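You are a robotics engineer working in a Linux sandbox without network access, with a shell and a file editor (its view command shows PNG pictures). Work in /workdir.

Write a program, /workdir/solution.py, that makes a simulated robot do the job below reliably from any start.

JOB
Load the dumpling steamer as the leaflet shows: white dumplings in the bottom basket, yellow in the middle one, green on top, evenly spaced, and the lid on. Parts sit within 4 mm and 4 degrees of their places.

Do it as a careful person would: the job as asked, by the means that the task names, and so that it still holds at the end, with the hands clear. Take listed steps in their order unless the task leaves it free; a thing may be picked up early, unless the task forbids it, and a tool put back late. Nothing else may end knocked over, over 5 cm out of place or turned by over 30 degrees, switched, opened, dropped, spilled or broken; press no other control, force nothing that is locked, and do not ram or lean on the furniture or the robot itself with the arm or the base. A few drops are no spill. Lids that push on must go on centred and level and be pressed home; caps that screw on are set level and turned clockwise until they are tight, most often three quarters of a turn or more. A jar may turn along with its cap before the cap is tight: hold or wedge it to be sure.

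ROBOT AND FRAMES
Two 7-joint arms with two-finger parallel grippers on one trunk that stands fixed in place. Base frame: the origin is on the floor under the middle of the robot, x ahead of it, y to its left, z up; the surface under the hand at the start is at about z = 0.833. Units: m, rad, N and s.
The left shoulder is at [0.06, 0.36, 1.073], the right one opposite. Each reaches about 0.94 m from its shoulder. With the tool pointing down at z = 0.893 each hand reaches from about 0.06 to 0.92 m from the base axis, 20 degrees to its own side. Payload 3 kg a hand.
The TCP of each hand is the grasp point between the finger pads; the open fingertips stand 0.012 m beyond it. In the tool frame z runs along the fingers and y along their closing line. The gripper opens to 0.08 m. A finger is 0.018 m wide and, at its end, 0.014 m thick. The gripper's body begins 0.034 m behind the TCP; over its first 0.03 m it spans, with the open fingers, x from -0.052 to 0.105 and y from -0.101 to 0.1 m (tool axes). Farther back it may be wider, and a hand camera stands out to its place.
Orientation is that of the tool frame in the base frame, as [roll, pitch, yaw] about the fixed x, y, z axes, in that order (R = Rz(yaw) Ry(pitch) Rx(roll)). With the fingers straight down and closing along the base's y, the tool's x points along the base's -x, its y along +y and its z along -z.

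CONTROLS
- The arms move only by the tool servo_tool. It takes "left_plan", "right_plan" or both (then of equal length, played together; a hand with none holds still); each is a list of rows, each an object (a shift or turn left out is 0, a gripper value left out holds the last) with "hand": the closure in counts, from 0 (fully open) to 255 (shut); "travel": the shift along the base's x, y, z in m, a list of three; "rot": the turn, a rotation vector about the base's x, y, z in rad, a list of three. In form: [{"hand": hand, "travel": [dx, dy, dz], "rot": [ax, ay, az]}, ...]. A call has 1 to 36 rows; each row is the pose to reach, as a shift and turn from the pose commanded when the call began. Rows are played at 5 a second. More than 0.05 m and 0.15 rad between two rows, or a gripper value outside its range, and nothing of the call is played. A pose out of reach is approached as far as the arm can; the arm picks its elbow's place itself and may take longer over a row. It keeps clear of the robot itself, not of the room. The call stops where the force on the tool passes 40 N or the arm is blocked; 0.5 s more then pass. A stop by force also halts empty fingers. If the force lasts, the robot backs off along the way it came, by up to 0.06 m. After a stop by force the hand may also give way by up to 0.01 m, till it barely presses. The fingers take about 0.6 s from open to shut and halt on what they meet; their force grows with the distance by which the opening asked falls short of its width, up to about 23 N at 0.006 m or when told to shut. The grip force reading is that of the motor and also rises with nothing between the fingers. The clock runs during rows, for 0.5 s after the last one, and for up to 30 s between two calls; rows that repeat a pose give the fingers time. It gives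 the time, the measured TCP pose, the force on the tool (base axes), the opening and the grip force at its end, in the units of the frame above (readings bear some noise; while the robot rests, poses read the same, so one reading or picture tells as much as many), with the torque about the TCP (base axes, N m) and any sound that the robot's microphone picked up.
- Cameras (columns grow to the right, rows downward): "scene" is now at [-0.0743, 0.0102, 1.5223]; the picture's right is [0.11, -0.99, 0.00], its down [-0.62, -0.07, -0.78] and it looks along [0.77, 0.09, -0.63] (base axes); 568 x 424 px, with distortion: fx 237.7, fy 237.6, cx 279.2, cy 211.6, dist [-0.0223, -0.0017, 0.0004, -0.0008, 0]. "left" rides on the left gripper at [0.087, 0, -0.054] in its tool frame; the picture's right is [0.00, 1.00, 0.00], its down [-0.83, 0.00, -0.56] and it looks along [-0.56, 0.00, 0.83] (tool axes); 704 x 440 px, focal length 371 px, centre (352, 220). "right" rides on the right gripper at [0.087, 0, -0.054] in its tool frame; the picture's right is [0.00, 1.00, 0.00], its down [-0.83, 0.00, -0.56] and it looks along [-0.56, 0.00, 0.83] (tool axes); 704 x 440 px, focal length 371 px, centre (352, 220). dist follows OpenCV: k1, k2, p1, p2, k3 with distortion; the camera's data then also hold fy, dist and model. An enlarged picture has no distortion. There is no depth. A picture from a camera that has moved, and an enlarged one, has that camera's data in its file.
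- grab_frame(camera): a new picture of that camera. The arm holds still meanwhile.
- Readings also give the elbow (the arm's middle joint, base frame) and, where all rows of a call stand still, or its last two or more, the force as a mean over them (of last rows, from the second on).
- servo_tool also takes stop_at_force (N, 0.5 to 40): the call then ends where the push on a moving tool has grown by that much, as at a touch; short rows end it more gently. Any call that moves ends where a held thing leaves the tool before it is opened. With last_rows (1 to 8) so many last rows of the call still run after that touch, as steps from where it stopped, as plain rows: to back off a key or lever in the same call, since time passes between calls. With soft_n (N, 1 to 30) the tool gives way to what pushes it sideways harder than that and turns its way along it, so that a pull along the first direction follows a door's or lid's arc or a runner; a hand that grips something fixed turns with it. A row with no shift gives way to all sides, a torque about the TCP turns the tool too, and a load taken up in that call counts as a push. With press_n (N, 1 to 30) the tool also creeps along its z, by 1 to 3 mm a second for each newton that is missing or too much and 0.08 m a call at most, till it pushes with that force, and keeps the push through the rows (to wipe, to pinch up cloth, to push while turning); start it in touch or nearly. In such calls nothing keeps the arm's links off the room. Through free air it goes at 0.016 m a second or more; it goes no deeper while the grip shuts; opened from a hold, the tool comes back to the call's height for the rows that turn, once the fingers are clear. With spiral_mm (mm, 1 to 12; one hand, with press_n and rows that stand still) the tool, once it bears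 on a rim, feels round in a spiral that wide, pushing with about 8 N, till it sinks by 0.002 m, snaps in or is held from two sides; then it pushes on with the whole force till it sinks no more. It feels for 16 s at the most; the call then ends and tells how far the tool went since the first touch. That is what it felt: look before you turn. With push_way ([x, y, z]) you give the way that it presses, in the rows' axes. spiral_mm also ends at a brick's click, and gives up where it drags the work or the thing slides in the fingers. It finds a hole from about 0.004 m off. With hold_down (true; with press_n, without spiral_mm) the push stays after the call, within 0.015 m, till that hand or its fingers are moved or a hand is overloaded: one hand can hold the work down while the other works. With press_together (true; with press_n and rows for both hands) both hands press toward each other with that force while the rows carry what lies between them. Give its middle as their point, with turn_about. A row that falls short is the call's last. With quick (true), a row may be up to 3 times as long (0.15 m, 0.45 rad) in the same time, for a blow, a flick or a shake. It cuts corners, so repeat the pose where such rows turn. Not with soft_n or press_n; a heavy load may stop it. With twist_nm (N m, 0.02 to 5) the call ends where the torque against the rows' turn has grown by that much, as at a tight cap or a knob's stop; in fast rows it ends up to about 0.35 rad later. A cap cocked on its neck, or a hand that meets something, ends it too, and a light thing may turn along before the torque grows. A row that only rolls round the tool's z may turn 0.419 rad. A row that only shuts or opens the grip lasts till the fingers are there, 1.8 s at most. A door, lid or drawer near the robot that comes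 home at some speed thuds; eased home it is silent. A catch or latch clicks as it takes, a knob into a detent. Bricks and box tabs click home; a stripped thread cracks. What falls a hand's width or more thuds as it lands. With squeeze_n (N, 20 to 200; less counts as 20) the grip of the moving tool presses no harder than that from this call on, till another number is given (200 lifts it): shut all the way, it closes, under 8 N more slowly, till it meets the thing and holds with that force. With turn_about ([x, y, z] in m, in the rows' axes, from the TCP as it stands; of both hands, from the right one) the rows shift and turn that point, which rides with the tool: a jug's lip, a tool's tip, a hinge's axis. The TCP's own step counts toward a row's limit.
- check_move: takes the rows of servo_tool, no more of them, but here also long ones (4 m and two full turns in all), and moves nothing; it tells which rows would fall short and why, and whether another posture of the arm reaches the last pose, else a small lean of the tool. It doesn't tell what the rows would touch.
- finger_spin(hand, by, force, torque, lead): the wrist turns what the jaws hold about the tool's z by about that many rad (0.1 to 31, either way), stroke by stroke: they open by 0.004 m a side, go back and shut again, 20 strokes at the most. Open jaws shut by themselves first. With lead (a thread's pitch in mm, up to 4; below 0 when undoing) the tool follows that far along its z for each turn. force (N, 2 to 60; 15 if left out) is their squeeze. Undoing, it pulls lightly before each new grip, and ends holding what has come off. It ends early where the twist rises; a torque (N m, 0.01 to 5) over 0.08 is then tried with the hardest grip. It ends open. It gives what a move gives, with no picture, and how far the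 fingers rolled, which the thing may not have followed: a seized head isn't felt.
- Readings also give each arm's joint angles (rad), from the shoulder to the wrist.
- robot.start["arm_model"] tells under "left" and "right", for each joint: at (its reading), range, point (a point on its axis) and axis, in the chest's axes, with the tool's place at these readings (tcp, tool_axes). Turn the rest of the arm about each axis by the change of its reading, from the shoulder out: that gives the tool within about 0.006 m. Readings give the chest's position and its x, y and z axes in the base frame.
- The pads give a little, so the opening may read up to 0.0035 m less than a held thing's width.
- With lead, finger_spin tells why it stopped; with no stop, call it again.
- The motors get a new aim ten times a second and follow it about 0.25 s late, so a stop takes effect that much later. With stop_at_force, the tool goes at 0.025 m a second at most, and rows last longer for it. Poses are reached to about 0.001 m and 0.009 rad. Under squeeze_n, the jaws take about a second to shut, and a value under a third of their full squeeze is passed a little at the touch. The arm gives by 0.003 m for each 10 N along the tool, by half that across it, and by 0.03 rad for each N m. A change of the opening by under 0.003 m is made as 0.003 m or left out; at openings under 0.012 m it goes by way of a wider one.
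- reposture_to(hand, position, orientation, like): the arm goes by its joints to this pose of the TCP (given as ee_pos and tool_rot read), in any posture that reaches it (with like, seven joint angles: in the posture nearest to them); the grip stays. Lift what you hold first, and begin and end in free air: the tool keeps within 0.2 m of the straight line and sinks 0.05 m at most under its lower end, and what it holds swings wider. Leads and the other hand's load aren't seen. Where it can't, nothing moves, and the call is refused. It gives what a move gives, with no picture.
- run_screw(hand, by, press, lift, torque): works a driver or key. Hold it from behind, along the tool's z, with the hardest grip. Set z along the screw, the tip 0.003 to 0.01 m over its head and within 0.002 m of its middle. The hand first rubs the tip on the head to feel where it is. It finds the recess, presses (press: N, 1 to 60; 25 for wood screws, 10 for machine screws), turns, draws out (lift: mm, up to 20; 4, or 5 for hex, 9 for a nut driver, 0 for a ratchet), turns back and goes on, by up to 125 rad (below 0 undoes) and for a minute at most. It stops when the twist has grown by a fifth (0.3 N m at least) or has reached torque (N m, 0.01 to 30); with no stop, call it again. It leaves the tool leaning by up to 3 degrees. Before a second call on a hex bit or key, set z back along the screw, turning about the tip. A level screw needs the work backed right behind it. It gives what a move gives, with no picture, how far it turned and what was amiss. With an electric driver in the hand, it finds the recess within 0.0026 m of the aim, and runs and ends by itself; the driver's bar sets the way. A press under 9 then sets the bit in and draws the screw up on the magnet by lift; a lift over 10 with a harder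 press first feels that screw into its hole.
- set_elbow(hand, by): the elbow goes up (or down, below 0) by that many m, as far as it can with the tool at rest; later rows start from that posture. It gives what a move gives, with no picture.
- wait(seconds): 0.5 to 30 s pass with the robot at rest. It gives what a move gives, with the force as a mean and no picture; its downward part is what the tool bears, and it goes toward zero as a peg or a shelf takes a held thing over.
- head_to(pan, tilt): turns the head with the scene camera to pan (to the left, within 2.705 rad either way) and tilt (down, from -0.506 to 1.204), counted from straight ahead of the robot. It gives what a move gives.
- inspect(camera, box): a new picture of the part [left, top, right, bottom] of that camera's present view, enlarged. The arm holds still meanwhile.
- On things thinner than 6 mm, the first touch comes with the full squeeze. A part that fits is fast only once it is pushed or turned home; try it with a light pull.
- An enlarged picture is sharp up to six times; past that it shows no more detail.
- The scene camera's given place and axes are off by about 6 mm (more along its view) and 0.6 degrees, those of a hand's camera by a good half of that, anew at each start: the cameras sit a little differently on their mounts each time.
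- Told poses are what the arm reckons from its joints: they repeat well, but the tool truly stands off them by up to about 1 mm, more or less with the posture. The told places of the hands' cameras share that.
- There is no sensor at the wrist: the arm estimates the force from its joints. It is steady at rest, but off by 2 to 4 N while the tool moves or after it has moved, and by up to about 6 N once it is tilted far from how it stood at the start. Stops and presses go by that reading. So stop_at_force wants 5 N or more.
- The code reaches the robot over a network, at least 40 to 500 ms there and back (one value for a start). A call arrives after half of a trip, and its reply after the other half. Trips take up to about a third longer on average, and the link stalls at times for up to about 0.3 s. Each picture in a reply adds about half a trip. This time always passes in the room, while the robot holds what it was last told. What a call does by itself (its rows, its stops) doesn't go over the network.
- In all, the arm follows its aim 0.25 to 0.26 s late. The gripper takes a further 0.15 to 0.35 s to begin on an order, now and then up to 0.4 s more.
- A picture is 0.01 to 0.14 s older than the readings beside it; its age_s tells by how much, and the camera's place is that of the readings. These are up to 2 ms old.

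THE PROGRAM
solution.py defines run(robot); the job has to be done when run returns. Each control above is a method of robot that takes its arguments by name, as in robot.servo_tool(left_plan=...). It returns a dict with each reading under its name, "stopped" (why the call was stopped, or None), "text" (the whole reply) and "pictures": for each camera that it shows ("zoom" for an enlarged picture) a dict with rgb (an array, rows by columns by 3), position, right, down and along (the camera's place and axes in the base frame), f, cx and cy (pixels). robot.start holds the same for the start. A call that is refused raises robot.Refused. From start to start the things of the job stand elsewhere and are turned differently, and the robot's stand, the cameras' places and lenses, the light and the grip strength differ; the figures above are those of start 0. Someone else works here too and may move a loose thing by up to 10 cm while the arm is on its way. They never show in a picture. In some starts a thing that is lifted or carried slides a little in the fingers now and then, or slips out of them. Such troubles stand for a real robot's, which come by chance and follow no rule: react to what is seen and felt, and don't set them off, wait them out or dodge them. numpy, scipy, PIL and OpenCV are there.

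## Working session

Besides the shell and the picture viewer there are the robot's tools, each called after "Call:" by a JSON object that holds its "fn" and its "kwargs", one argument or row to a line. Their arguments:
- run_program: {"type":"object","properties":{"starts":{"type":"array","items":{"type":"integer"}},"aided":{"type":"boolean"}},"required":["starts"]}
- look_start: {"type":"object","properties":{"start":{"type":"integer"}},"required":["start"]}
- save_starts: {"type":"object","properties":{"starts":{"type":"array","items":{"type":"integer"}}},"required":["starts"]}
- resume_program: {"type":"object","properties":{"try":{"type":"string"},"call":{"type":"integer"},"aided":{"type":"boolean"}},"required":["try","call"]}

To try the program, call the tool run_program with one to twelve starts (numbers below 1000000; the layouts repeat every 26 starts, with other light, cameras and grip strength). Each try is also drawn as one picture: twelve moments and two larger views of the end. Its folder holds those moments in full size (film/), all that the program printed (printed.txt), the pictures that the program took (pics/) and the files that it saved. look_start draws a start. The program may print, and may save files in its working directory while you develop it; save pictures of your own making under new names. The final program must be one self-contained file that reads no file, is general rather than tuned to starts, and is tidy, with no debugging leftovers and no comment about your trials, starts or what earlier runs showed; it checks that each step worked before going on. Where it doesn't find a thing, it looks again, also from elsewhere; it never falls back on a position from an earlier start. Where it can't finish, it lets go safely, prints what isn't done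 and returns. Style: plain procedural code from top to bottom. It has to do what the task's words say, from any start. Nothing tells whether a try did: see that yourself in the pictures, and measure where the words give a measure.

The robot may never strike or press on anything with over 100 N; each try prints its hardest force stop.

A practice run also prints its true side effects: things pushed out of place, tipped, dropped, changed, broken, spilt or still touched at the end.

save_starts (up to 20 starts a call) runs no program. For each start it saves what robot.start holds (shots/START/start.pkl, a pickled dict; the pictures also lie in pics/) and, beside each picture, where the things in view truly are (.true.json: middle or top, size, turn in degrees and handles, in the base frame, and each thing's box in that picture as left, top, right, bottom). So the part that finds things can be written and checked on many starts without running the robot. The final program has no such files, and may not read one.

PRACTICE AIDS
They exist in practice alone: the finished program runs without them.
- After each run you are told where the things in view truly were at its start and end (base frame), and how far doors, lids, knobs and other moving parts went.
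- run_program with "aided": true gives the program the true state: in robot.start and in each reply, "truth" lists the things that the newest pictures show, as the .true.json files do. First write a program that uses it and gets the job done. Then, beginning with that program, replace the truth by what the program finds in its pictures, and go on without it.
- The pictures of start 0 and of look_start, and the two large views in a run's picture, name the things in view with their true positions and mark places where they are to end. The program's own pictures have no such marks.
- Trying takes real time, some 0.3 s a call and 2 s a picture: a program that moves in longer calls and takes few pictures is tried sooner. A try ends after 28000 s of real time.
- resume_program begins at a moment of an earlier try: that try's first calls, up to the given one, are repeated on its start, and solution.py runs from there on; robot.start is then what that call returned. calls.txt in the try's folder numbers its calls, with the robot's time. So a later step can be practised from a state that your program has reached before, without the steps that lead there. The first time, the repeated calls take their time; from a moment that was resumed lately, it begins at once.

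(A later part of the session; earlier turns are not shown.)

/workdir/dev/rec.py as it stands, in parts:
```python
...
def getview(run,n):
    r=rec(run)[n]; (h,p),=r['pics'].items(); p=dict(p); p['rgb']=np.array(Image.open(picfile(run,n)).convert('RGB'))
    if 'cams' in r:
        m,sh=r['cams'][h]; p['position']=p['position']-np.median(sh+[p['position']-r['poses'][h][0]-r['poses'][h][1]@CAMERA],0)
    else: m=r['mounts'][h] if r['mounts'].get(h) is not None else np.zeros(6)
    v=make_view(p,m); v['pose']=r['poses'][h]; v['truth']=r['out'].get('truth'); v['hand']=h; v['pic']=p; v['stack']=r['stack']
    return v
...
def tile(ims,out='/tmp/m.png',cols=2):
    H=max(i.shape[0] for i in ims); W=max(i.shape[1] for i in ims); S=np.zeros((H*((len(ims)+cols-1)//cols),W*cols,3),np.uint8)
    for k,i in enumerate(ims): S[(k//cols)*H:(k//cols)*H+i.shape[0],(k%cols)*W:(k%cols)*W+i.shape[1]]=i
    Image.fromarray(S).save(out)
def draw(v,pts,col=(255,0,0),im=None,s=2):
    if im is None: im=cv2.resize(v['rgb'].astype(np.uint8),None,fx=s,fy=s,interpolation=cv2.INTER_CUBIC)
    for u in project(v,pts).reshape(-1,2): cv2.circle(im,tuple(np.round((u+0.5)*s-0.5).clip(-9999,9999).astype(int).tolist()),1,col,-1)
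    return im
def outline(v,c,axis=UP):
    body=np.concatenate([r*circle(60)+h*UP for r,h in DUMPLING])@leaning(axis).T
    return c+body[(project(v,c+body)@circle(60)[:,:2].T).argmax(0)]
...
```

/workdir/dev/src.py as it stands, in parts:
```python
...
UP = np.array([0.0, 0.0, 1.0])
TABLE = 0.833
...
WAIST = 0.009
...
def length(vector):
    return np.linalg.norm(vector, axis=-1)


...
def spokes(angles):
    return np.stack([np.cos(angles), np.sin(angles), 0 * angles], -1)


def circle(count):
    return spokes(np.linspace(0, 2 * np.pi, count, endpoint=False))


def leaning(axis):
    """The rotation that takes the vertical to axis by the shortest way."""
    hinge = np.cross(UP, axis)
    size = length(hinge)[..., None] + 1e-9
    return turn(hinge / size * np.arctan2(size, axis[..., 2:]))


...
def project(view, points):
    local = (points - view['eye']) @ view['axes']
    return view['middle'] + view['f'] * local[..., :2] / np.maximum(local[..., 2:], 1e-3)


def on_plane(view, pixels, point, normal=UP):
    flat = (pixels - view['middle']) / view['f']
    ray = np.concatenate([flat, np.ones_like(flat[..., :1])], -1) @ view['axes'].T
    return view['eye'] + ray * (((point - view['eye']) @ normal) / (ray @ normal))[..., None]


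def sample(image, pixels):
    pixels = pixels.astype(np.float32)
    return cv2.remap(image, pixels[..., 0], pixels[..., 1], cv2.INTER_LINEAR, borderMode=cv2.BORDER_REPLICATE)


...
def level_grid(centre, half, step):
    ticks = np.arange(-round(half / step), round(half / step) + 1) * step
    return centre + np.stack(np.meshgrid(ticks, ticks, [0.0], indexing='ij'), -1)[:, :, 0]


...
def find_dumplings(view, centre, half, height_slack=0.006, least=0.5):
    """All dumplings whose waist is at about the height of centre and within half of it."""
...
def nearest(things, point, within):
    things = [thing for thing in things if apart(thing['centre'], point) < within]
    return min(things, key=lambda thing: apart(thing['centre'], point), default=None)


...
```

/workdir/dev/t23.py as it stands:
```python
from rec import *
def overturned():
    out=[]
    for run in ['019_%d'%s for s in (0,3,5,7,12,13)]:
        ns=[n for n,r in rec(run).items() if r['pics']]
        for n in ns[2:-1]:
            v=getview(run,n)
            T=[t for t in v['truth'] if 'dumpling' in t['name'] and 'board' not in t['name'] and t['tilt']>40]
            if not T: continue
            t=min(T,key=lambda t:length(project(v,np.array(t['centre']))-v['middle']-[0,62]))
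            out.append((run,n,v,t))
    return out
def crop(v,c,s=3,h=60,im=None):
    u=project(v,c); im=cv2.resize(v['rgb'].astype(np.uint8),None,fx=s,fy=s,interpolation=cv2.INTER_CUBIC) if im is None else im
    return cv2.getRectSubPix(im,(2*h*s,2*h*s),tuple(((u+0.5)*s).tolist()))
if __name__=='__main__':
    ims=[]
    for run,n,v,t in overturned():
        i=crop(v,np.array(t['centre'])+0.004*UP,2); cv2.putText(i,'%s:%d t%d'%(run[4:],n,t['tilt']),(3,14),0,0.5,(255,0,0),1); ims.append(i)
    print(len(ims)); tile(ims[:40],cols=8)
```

View /tmp/m.png

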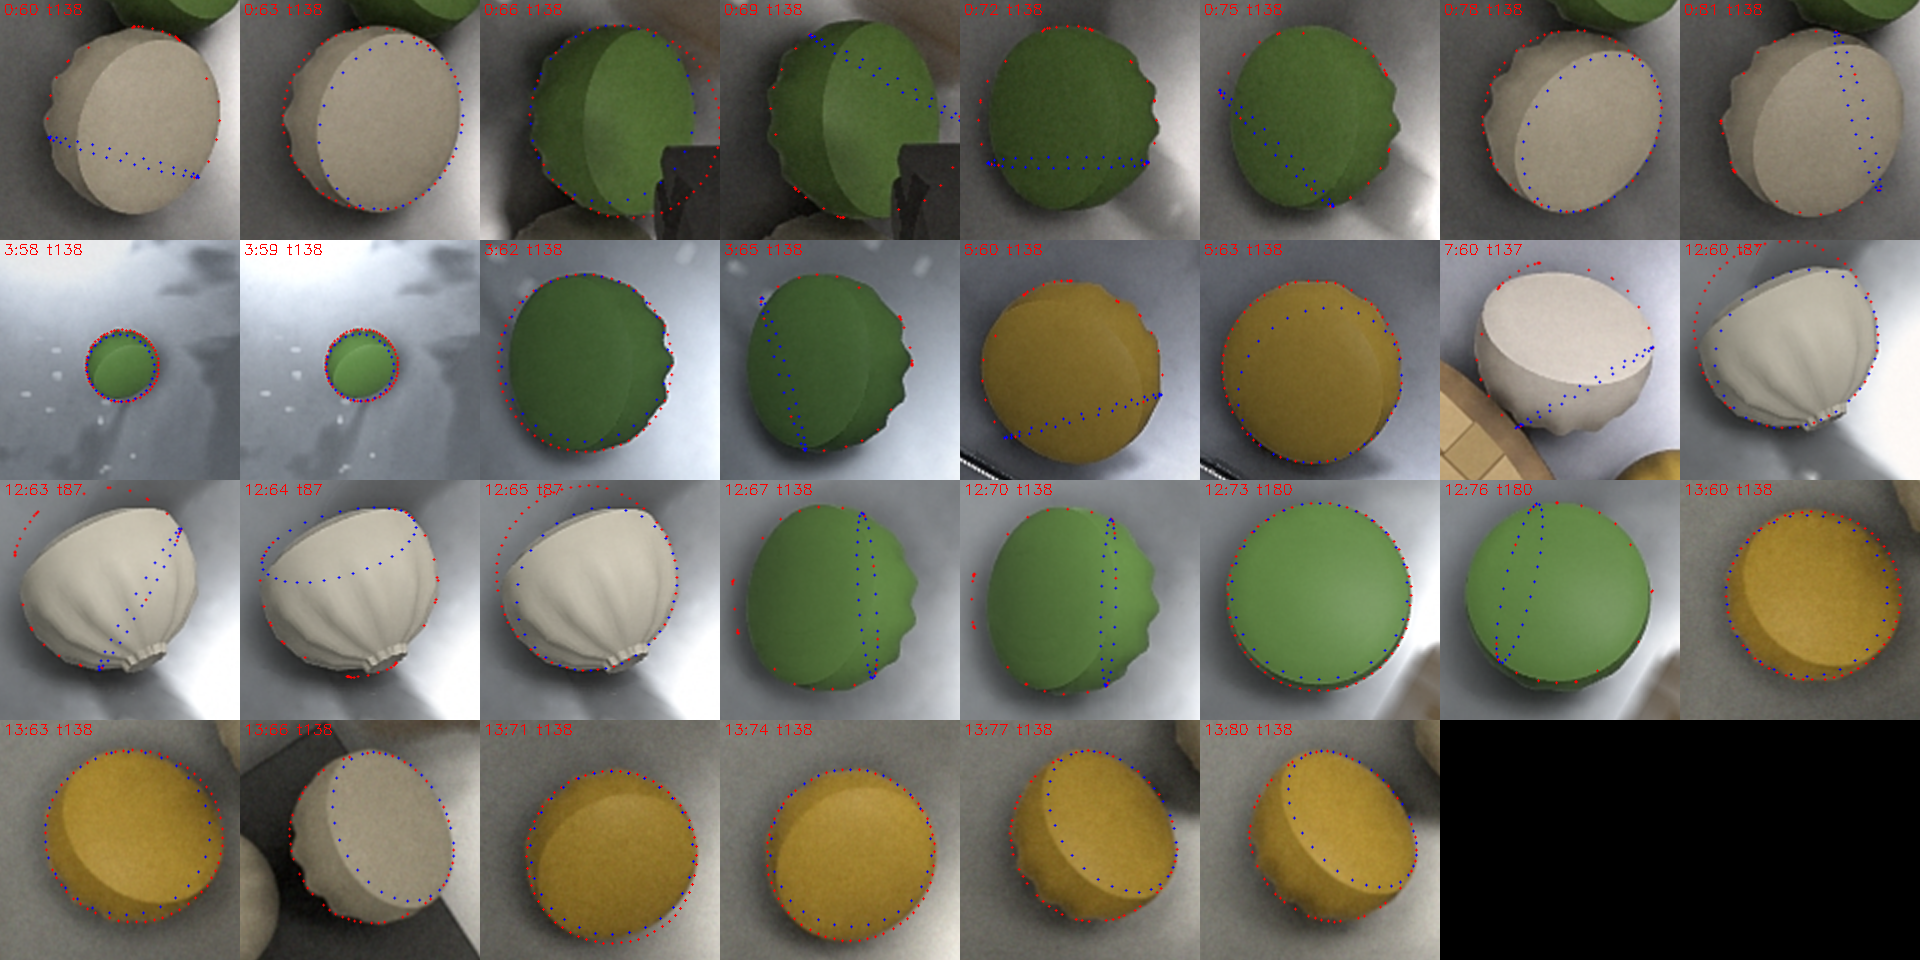

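```bash
cd /workdir/dev && export OMP_NUM_THREADS=1 OPENBLAS_NUM_THREADS=1 && cat > t25.py <<'EOF'
from t23 import *
ims=[]
for n,az in ((60,147),(63,147)):
    v=getview('019_12',n); t=[t for t in v['truth'] if t['tilt']==87][0]; print(t); c=np.array(t['centre'])
    axis=np.sin(np.radians(87))*spokes(np.radians(az))+np.cos(np.radians(87))*UP
    look=(c-v['eye'])/length(c-v['eye']); side=np.cross(axis,look); side/=length(side); print('view angle to axis',np.degrees(np.arccos(look@axis)),length(c-v['eye']))
    g=np.arange(-440,441)*0.00005
    P=c+g[None,:,None]*side-g[:,None,None]*axis
    im=cv2.remap(v['rgb'].astype(np.uint8),*[project(v,P)[...,k].astype(np.float32) for k in (0,1)],cv2.INTER_CUBIC)
    for k in range(-20,21,2):
        for j in range(-20,21,2): cv2.circle(im,(440+20*k,440+20*j),2 if k%10==0 and j%10==0 else 1,(255,0,0) if k%10==0 or j%10==0 else (0,0,255),-1)
    ims.append(im)
tile(ims)
EOF
python t25.py
```

```text
{'name': 'white dumpling', 'centre': [0.778, -0.457, 0.852], 'size': [0.037, 0.037, 0.028], 'yaw': 148.0, 'tilt': 87, 'foot_top_z': [0.832, 0.871]}
view angle to axis 101.86342408844804 0.15921212054278633
{'name': 'white dumpling', 'centre': [0.778, -0.457, 0.852], 'size': [0.037, 0.037, 0.028], 'yaw': 148.0, 'tilt': 87, 'foot_top_z': [0.832, 0.871]}
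view angle to axis 107.13893060170919 0.15956069664541853
```

View /tmp/m.png

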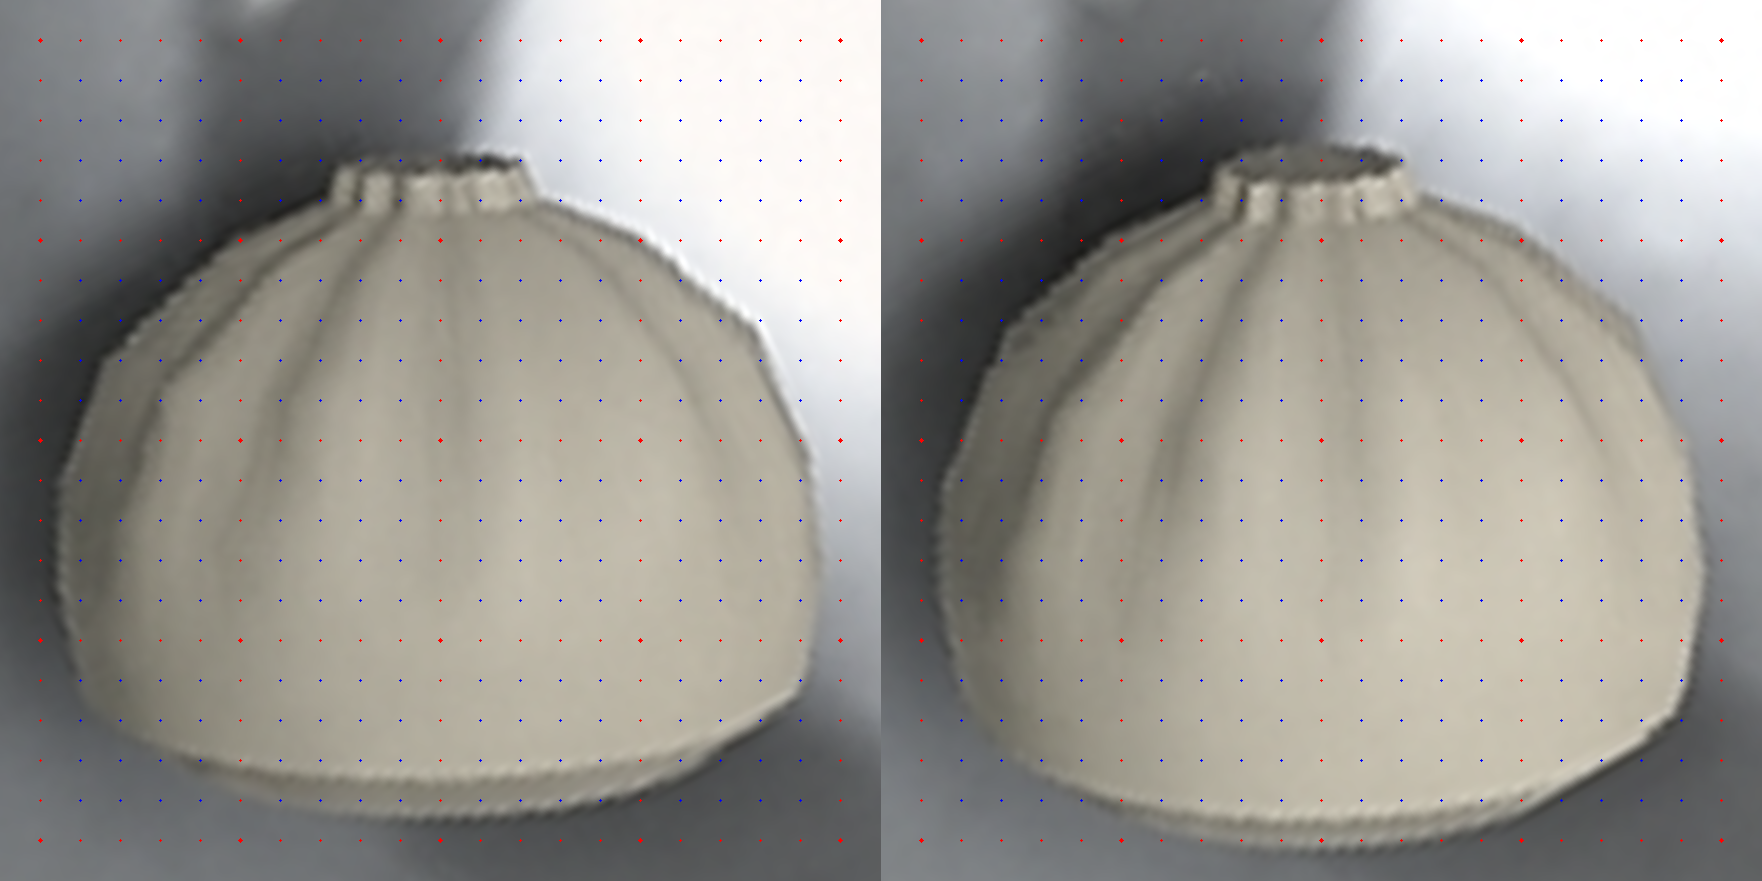

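```bash
cd /workdir/dev && export OMP_NUM_THREADS=1 OPENBLAS_NUM_THREADS=1 && cat > t24.py <<'EOF'
from t23 import *
import time
src.DUMPLING[:]=[(0.0150,-0.009),(0.0178,-0.0068),(0.0191,0.0),(0.0186,0.004),(0.0162,0.0098),(0.010,0.0152),(0.0050,0.019)]
DUMPLING=src.DUMPLING
def find_lie(view,middle,floor,faint=0.01):
    best=(-1,); normals=circle(48)[:,:2]; per={}
    for tilt,count in ((87,48),(139,48),(179,1)):
        for axis in np.sin(np.radians(tilt))*circle(count)+np.cos(np.radians(tilt))*UP:
            out=circle(48)@leaning(axis).T
            body=np.concatenate([r*out+h*axis for r,h in DUMPLING])
            centre=on_plane(view,project(view,middle-0.003*axis),(floor-body[:,2].min())*UP)
            shifts=project(view,level_grid(centre,0.0035,0.0005).reshape(-1,3))-project(view,centre)
            pix=project(view,centre+body); edge=(pix@normals.T).argmax(0)
            rim=pix[48:96]; t=np.roll(rim,-1,0)-np.roll(rim,1,0); rn=t[:,::-1]*[1,-1]/length(t)[:,None]
            def power(p,n):
                q=p+shifts[:,None]; s=sample(view['du'],q)*n[:,:1]+sample(view['dv'],q)*n[:,1:]
                return s
            a=length(power(pix[edge],normals)); a=(a/(a+0.03)).mean(1)
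            inner=~np.isin(np.arange(48,96),edge)&(length(rim[:,None]-pix[edge][None]).min(1)>2.5)
            if tilt>90 and inner.sum()>5:
                b=length(gaussian_filter1d(power(rim,rn),1.0,axis=1,mode='wrap'))[:,inner]; b=(b/(b+faint)).mean(1)
            else: b=0*a+0.4
            sc=a+0.5*b; k=sc.argmax()
            if sc[k]>per.get(tilt,(0,))[0]: per[tilt]=(sc[k],a[k],b[k])
            if sc[k]>best[0]: best=(sc[k],level_grid(centre,0.0035,0.0005).reshape(-1,3)[k],axis,per,tilt)
    return best
if __name__=='__main__':
  ims=[]
  for run,n,v,t in overturned():
    c=np.array(t['centre']); 
    ds=find_dumplings(v,np.r_[c[:2],TABLE+WAIST+0.005],0.03)
    d=nearest(ds,c,0.012)
    if d is None: print(run,n,'not found'); continue
    s0=d['support']; c0=d['centre'].copy()
    t0=time.time(); b=find_lie(v,on_plane(v,project(v,c0+0.002*UP),(TABLE+0.018)*UP),TABLE)
    print(run,n,t['tilt'],d['kind'],'sup0 %.2f'%s0,'| tilt',b[4],'az %.0f'%(np.degrees(np.arctan2(b[2][1],b[2][0]))),{k:np.round(x,2).tolist() for k,x in b[3].items()},np.round((b[1]+0.005*b[2]-c)*1e3,1),'%.1fs'%(time.time()-t0))
    im=draw(v,outline(v,b[1],b[2]),s=2); im=draw(v,b[1]-0.0068*b[2]+0.0178*circle(30)@leaning(b[2]).T,(0,0,255),im)
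    i=crop(v,c+0.004*UP,2,im=im); cv2.putText(i,'%s:%d t%d'%(run[4:],n,t['tilt']),(3,14),0,0.5,(255,0,0),1); ims.append(i)
  tile(ims,cols=8)
EOF
python t24.py
```

```text
019_0 60 138 white sup0 0.73 | tilt 139 az -8 {87: [0.95, 0.75, 0.4], 139: [1.23, 0.79, 0.88], 179: [1.06, 0.68, 0.76]} [ 0.5 -1.3  0.3] 0.1s
019_0 63 138 white sup0 0.68 | tilt 139 az -8 {87: [0.94, 0.74, 0.4], 139: [1.27, 0.81, 0.92], 179: [1.07, 0.71, 0.72]} [ 0.6 -1.8  0.3] 0.2s
019_0 66 138 green sup0 0.45 | tilt 139 az 37 {87: [0.96, 0.76, 0.4], 139: [1.22, 0.77, 0.91], 179: [1.03, 0.63, 0.8]} [-0.2 -0.1  0.3] 0.2s
019_0 69 138 green sup0 0.48 | tilt 139 az 37 {87: [0.92, 0.72, 0.4], 139: [1.19, 0.73, 0.92], 179: [1.04, 0.62, 0.84]} [-0.1 -0.5  0.3] 0.2s
019_0 72 138 green sup0 0.70 | tilt 139 az -135 {87: [0.94, 0.74, 0.4], 139: [1.17, 0.78, 0.78], 179: [1.13, 0.72, 0.83]} [-0.7 -1.3  0.3] 0.2s
019_0 75 138 green sup0 0.73 | tilt 139 az -135 {87: [0.92, 0.72, 0.4], 139: [1.15, 0.76, 0.77], 179: [1.04, 0.67, 0.73]} [-0.7 -1.4  0.3] 0.1s
019_0 78 138 white sup0 0.77 | tilt 139 az 0 {87: [0.92, 0.72, 0.4], 139: [1.25, 0.8, 0.91], 179: [0.9, 0.7, 0.4]} [ 0.5 -1.5  0.3] 0.2s
019_0 81 138 white sup0 0.73 | tilt 139 az 0 {87: [0.93, 0.73, 0.4], 139: [1.23, 0.79, 0.87], 179: [0.9, 0.7, 0.4]} [ 0.3 -1.4  0.3] 0.2s
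019_3 58 138 green sup0 0.67 | tilt 139 az -135 {87: [1.06, 0.86, 0.4], 139: [1.31, 0.87, 0.88], 179: [1.03, 0.83, 0.4]} [ 0.6 -1.4  0.3] 0.2s
019_3 59 138 green sup0 0.67 | tilt 139 az -135 {87: [1.06, 0.86, 0.4], 139: [1.31, 0.87, 0.88], 179: [1.03, 0.83, 0.4]} [ 0.2 -1.7  0.3] 0.1s
019_3 62 138 green sup0 0.77 | tilt 139 az -135 {87: [0.98, 0.78, 0.4], 139: [1.2, 0.83, 0.75], 179: [1.19, 0.76, 0.86]} [-0.8  0.   0.3] 0.1s
019_3 65 138 green sup0 0.72 | tilt 139 az -135 {87: [0.97, 0.77, 0.4], 139: [1.21, 0.8, 0.82], 179: [1.12, 0.72, 0.8]} [-0.2  0.2  0.3] 0.1s
019_5 60 138 yellow sup0 0.82 | tilt 179 az 0 {87: [1.03, 0.83, 0.4], 139: [1.24, 0.85, 0.78], 179: [1.27, 0.81, 0.92]} [0.2 3.9 0.1] 0.2s
019_5 63 138 yellow sup0 0.95 | tilt 139 az -98 {87: [1.02, 0.82, 0.4], 139: [1.3, 0.89, 0.82], 179: [1.26, 0.84, 0.84]} [-0.7  0.1  0.3] 0.2s
019_7 60 137 white sup0 0.57 | tilt 139 az 105 {87: [0.9, 0.7, 0.4], 139: [1.18, 0.73, 0.9], 179: [0.99, 0.57, 0.84]} [-0.6  1.   0.3] 0.1s
019_7 63 not found
019_12 60 87 white sup0 0.67 | tilt 139 az -30 {87: [0.93, 0.73, 0.4], 139: [1.0, 0.59, 0.81], 179: [0.95, 0.54, 0.83]} [ 7.3 -4.9 -4.7] 0.1s
019_12 63 87 white sup0 0.63 | tilt 139 az 150 {87: [0.89, 0.69, 0.4], 139: [0.99, 0.71, 0.55], 179: [0.96, 0.58, 0.77]} [ 1.5 -1.1 -4.7] 0.1s
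019_12 64 87 white sup0 0.60 | tilt 139 az 150 {87: [0.89, 0.69, 0.4], 139: [0.98, 0.72, 0.53], 179: [0.96, 0.58, 0.76]} [ 1.3 -1.  -4.7] 0.2s
019_12 65 87 white sup0 0.60 | tilt 139 az 150 {87: [0.9, 0.7, 0.4], 139: [0.99, 0.73, 0.52], 179: [0.96, 0.58, 0.75]} [ 1.7 -1.6 -4.7] 0.2s
019_12 67 138 green sup0 0.75 | tilt 139 az -143 {87: [0.89, 0.69, 0.4], 139: [1.12, 0.75, 0.73], 179: [1.06, 0.65, 0.82]} [-0.9  0.   0.3] 0.2s
019_12 70 138 green sup0 0.77 | tilt 139 az -143 {87: [0.9, 0.7, 0.4], 139: [1.11, 0.72, 0.79], 179: [1.02, 0.62, 0.79]} [-1.3  0.   0.3] 0.2s
019_12 73 180 green sup0 0.83 | tilt 179 az 0 {87: [1.0, 0.8, 0.4], 139: [1.15, 0.86, 0.58], 179: [1.3, 0.83, 0.94]} [0.  0.1 0.1] 0.1s
019_12 76 180 green sup0 0.78 | tilt 179 az 0 {87: [0.98, 0.78, 0.4], 139: [1.14, 0.82, 0.64], 179: [1.26, 0.78, 0.95]} [0.1 0.6 0.1] 0.2s
019_13 60 138 yellow sup0 0.95 | tilt 139 az 60 {87: [1.02, 0.82, 0.4], 139: [1.33, 0.87, 0.92], 179: [1.23, 0.76, 0.94]} [-1.1  0.3  0.3] 0.2s
019_13 63 138 yellow sup0 0.77 | tilt 139 az 60 {87: [1.02, 0.82, 0.4], 139: [1.31, 0.85, 0.91], 179: [1.2, 0.77, 0.84]} [-1.3  0.3  0.3] 0.2s
019_13 66 138 white sup0 0.53 | tilt 139 az 45 {87: [0.95, 0.75, 0.4], 139: [1.13, 0.72, 0.83], 179: [1.11, 0.68, 0.86]} [ 1.  -0.9 -7.7] 0.2s
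019_13 69 138 white sup0 0.75 | tilt 139 az 45 {87: [0.94, 0.74, 0.4], 139: [1.13, 0.73, 0.8], 179: [1.06, 0.65, 0.83]} [ 1.4 -1.8 -7.7] 0.1s
019_13 71 138 yellow sup0 0.80 | tilt 139 az -38 {87: [1.02, 0.82, 0.4], 139: [1.29, 0.84, 0.9], 179: [1.23, 0.76, 0.95]} [-1.5 -0.1  0.3] 0.2s
019_13 74 138 yellow sup0 0.95 | tilt 139 az -38 {87: [1.02, 0.82, 0.4], 139: [1.31, 0.86, 0.89], 179: [1.22, 0.81, 0.82]} [-1.5  0.3  0.3] 0.2s
019_13 77 138 yellow sup0 0.77 | tilt 139 az 60 {87: [1.0, 0.8, 0.4], 139: [1.29, 0.83, 0.93], 179: [1.15, 0.71, 0.88]} [-1.3  0.6  0.3] 0.2s
019_13 80 138 yellow sup0 0.72 | tilt 139 az 60 {87: [0.99, 0.79, 0.4], 139: [1.3, 0.84, 0.91], 179: [1.12, 0.7, 0.85]} [-1.1  0.5  0.3] 0.2s
```

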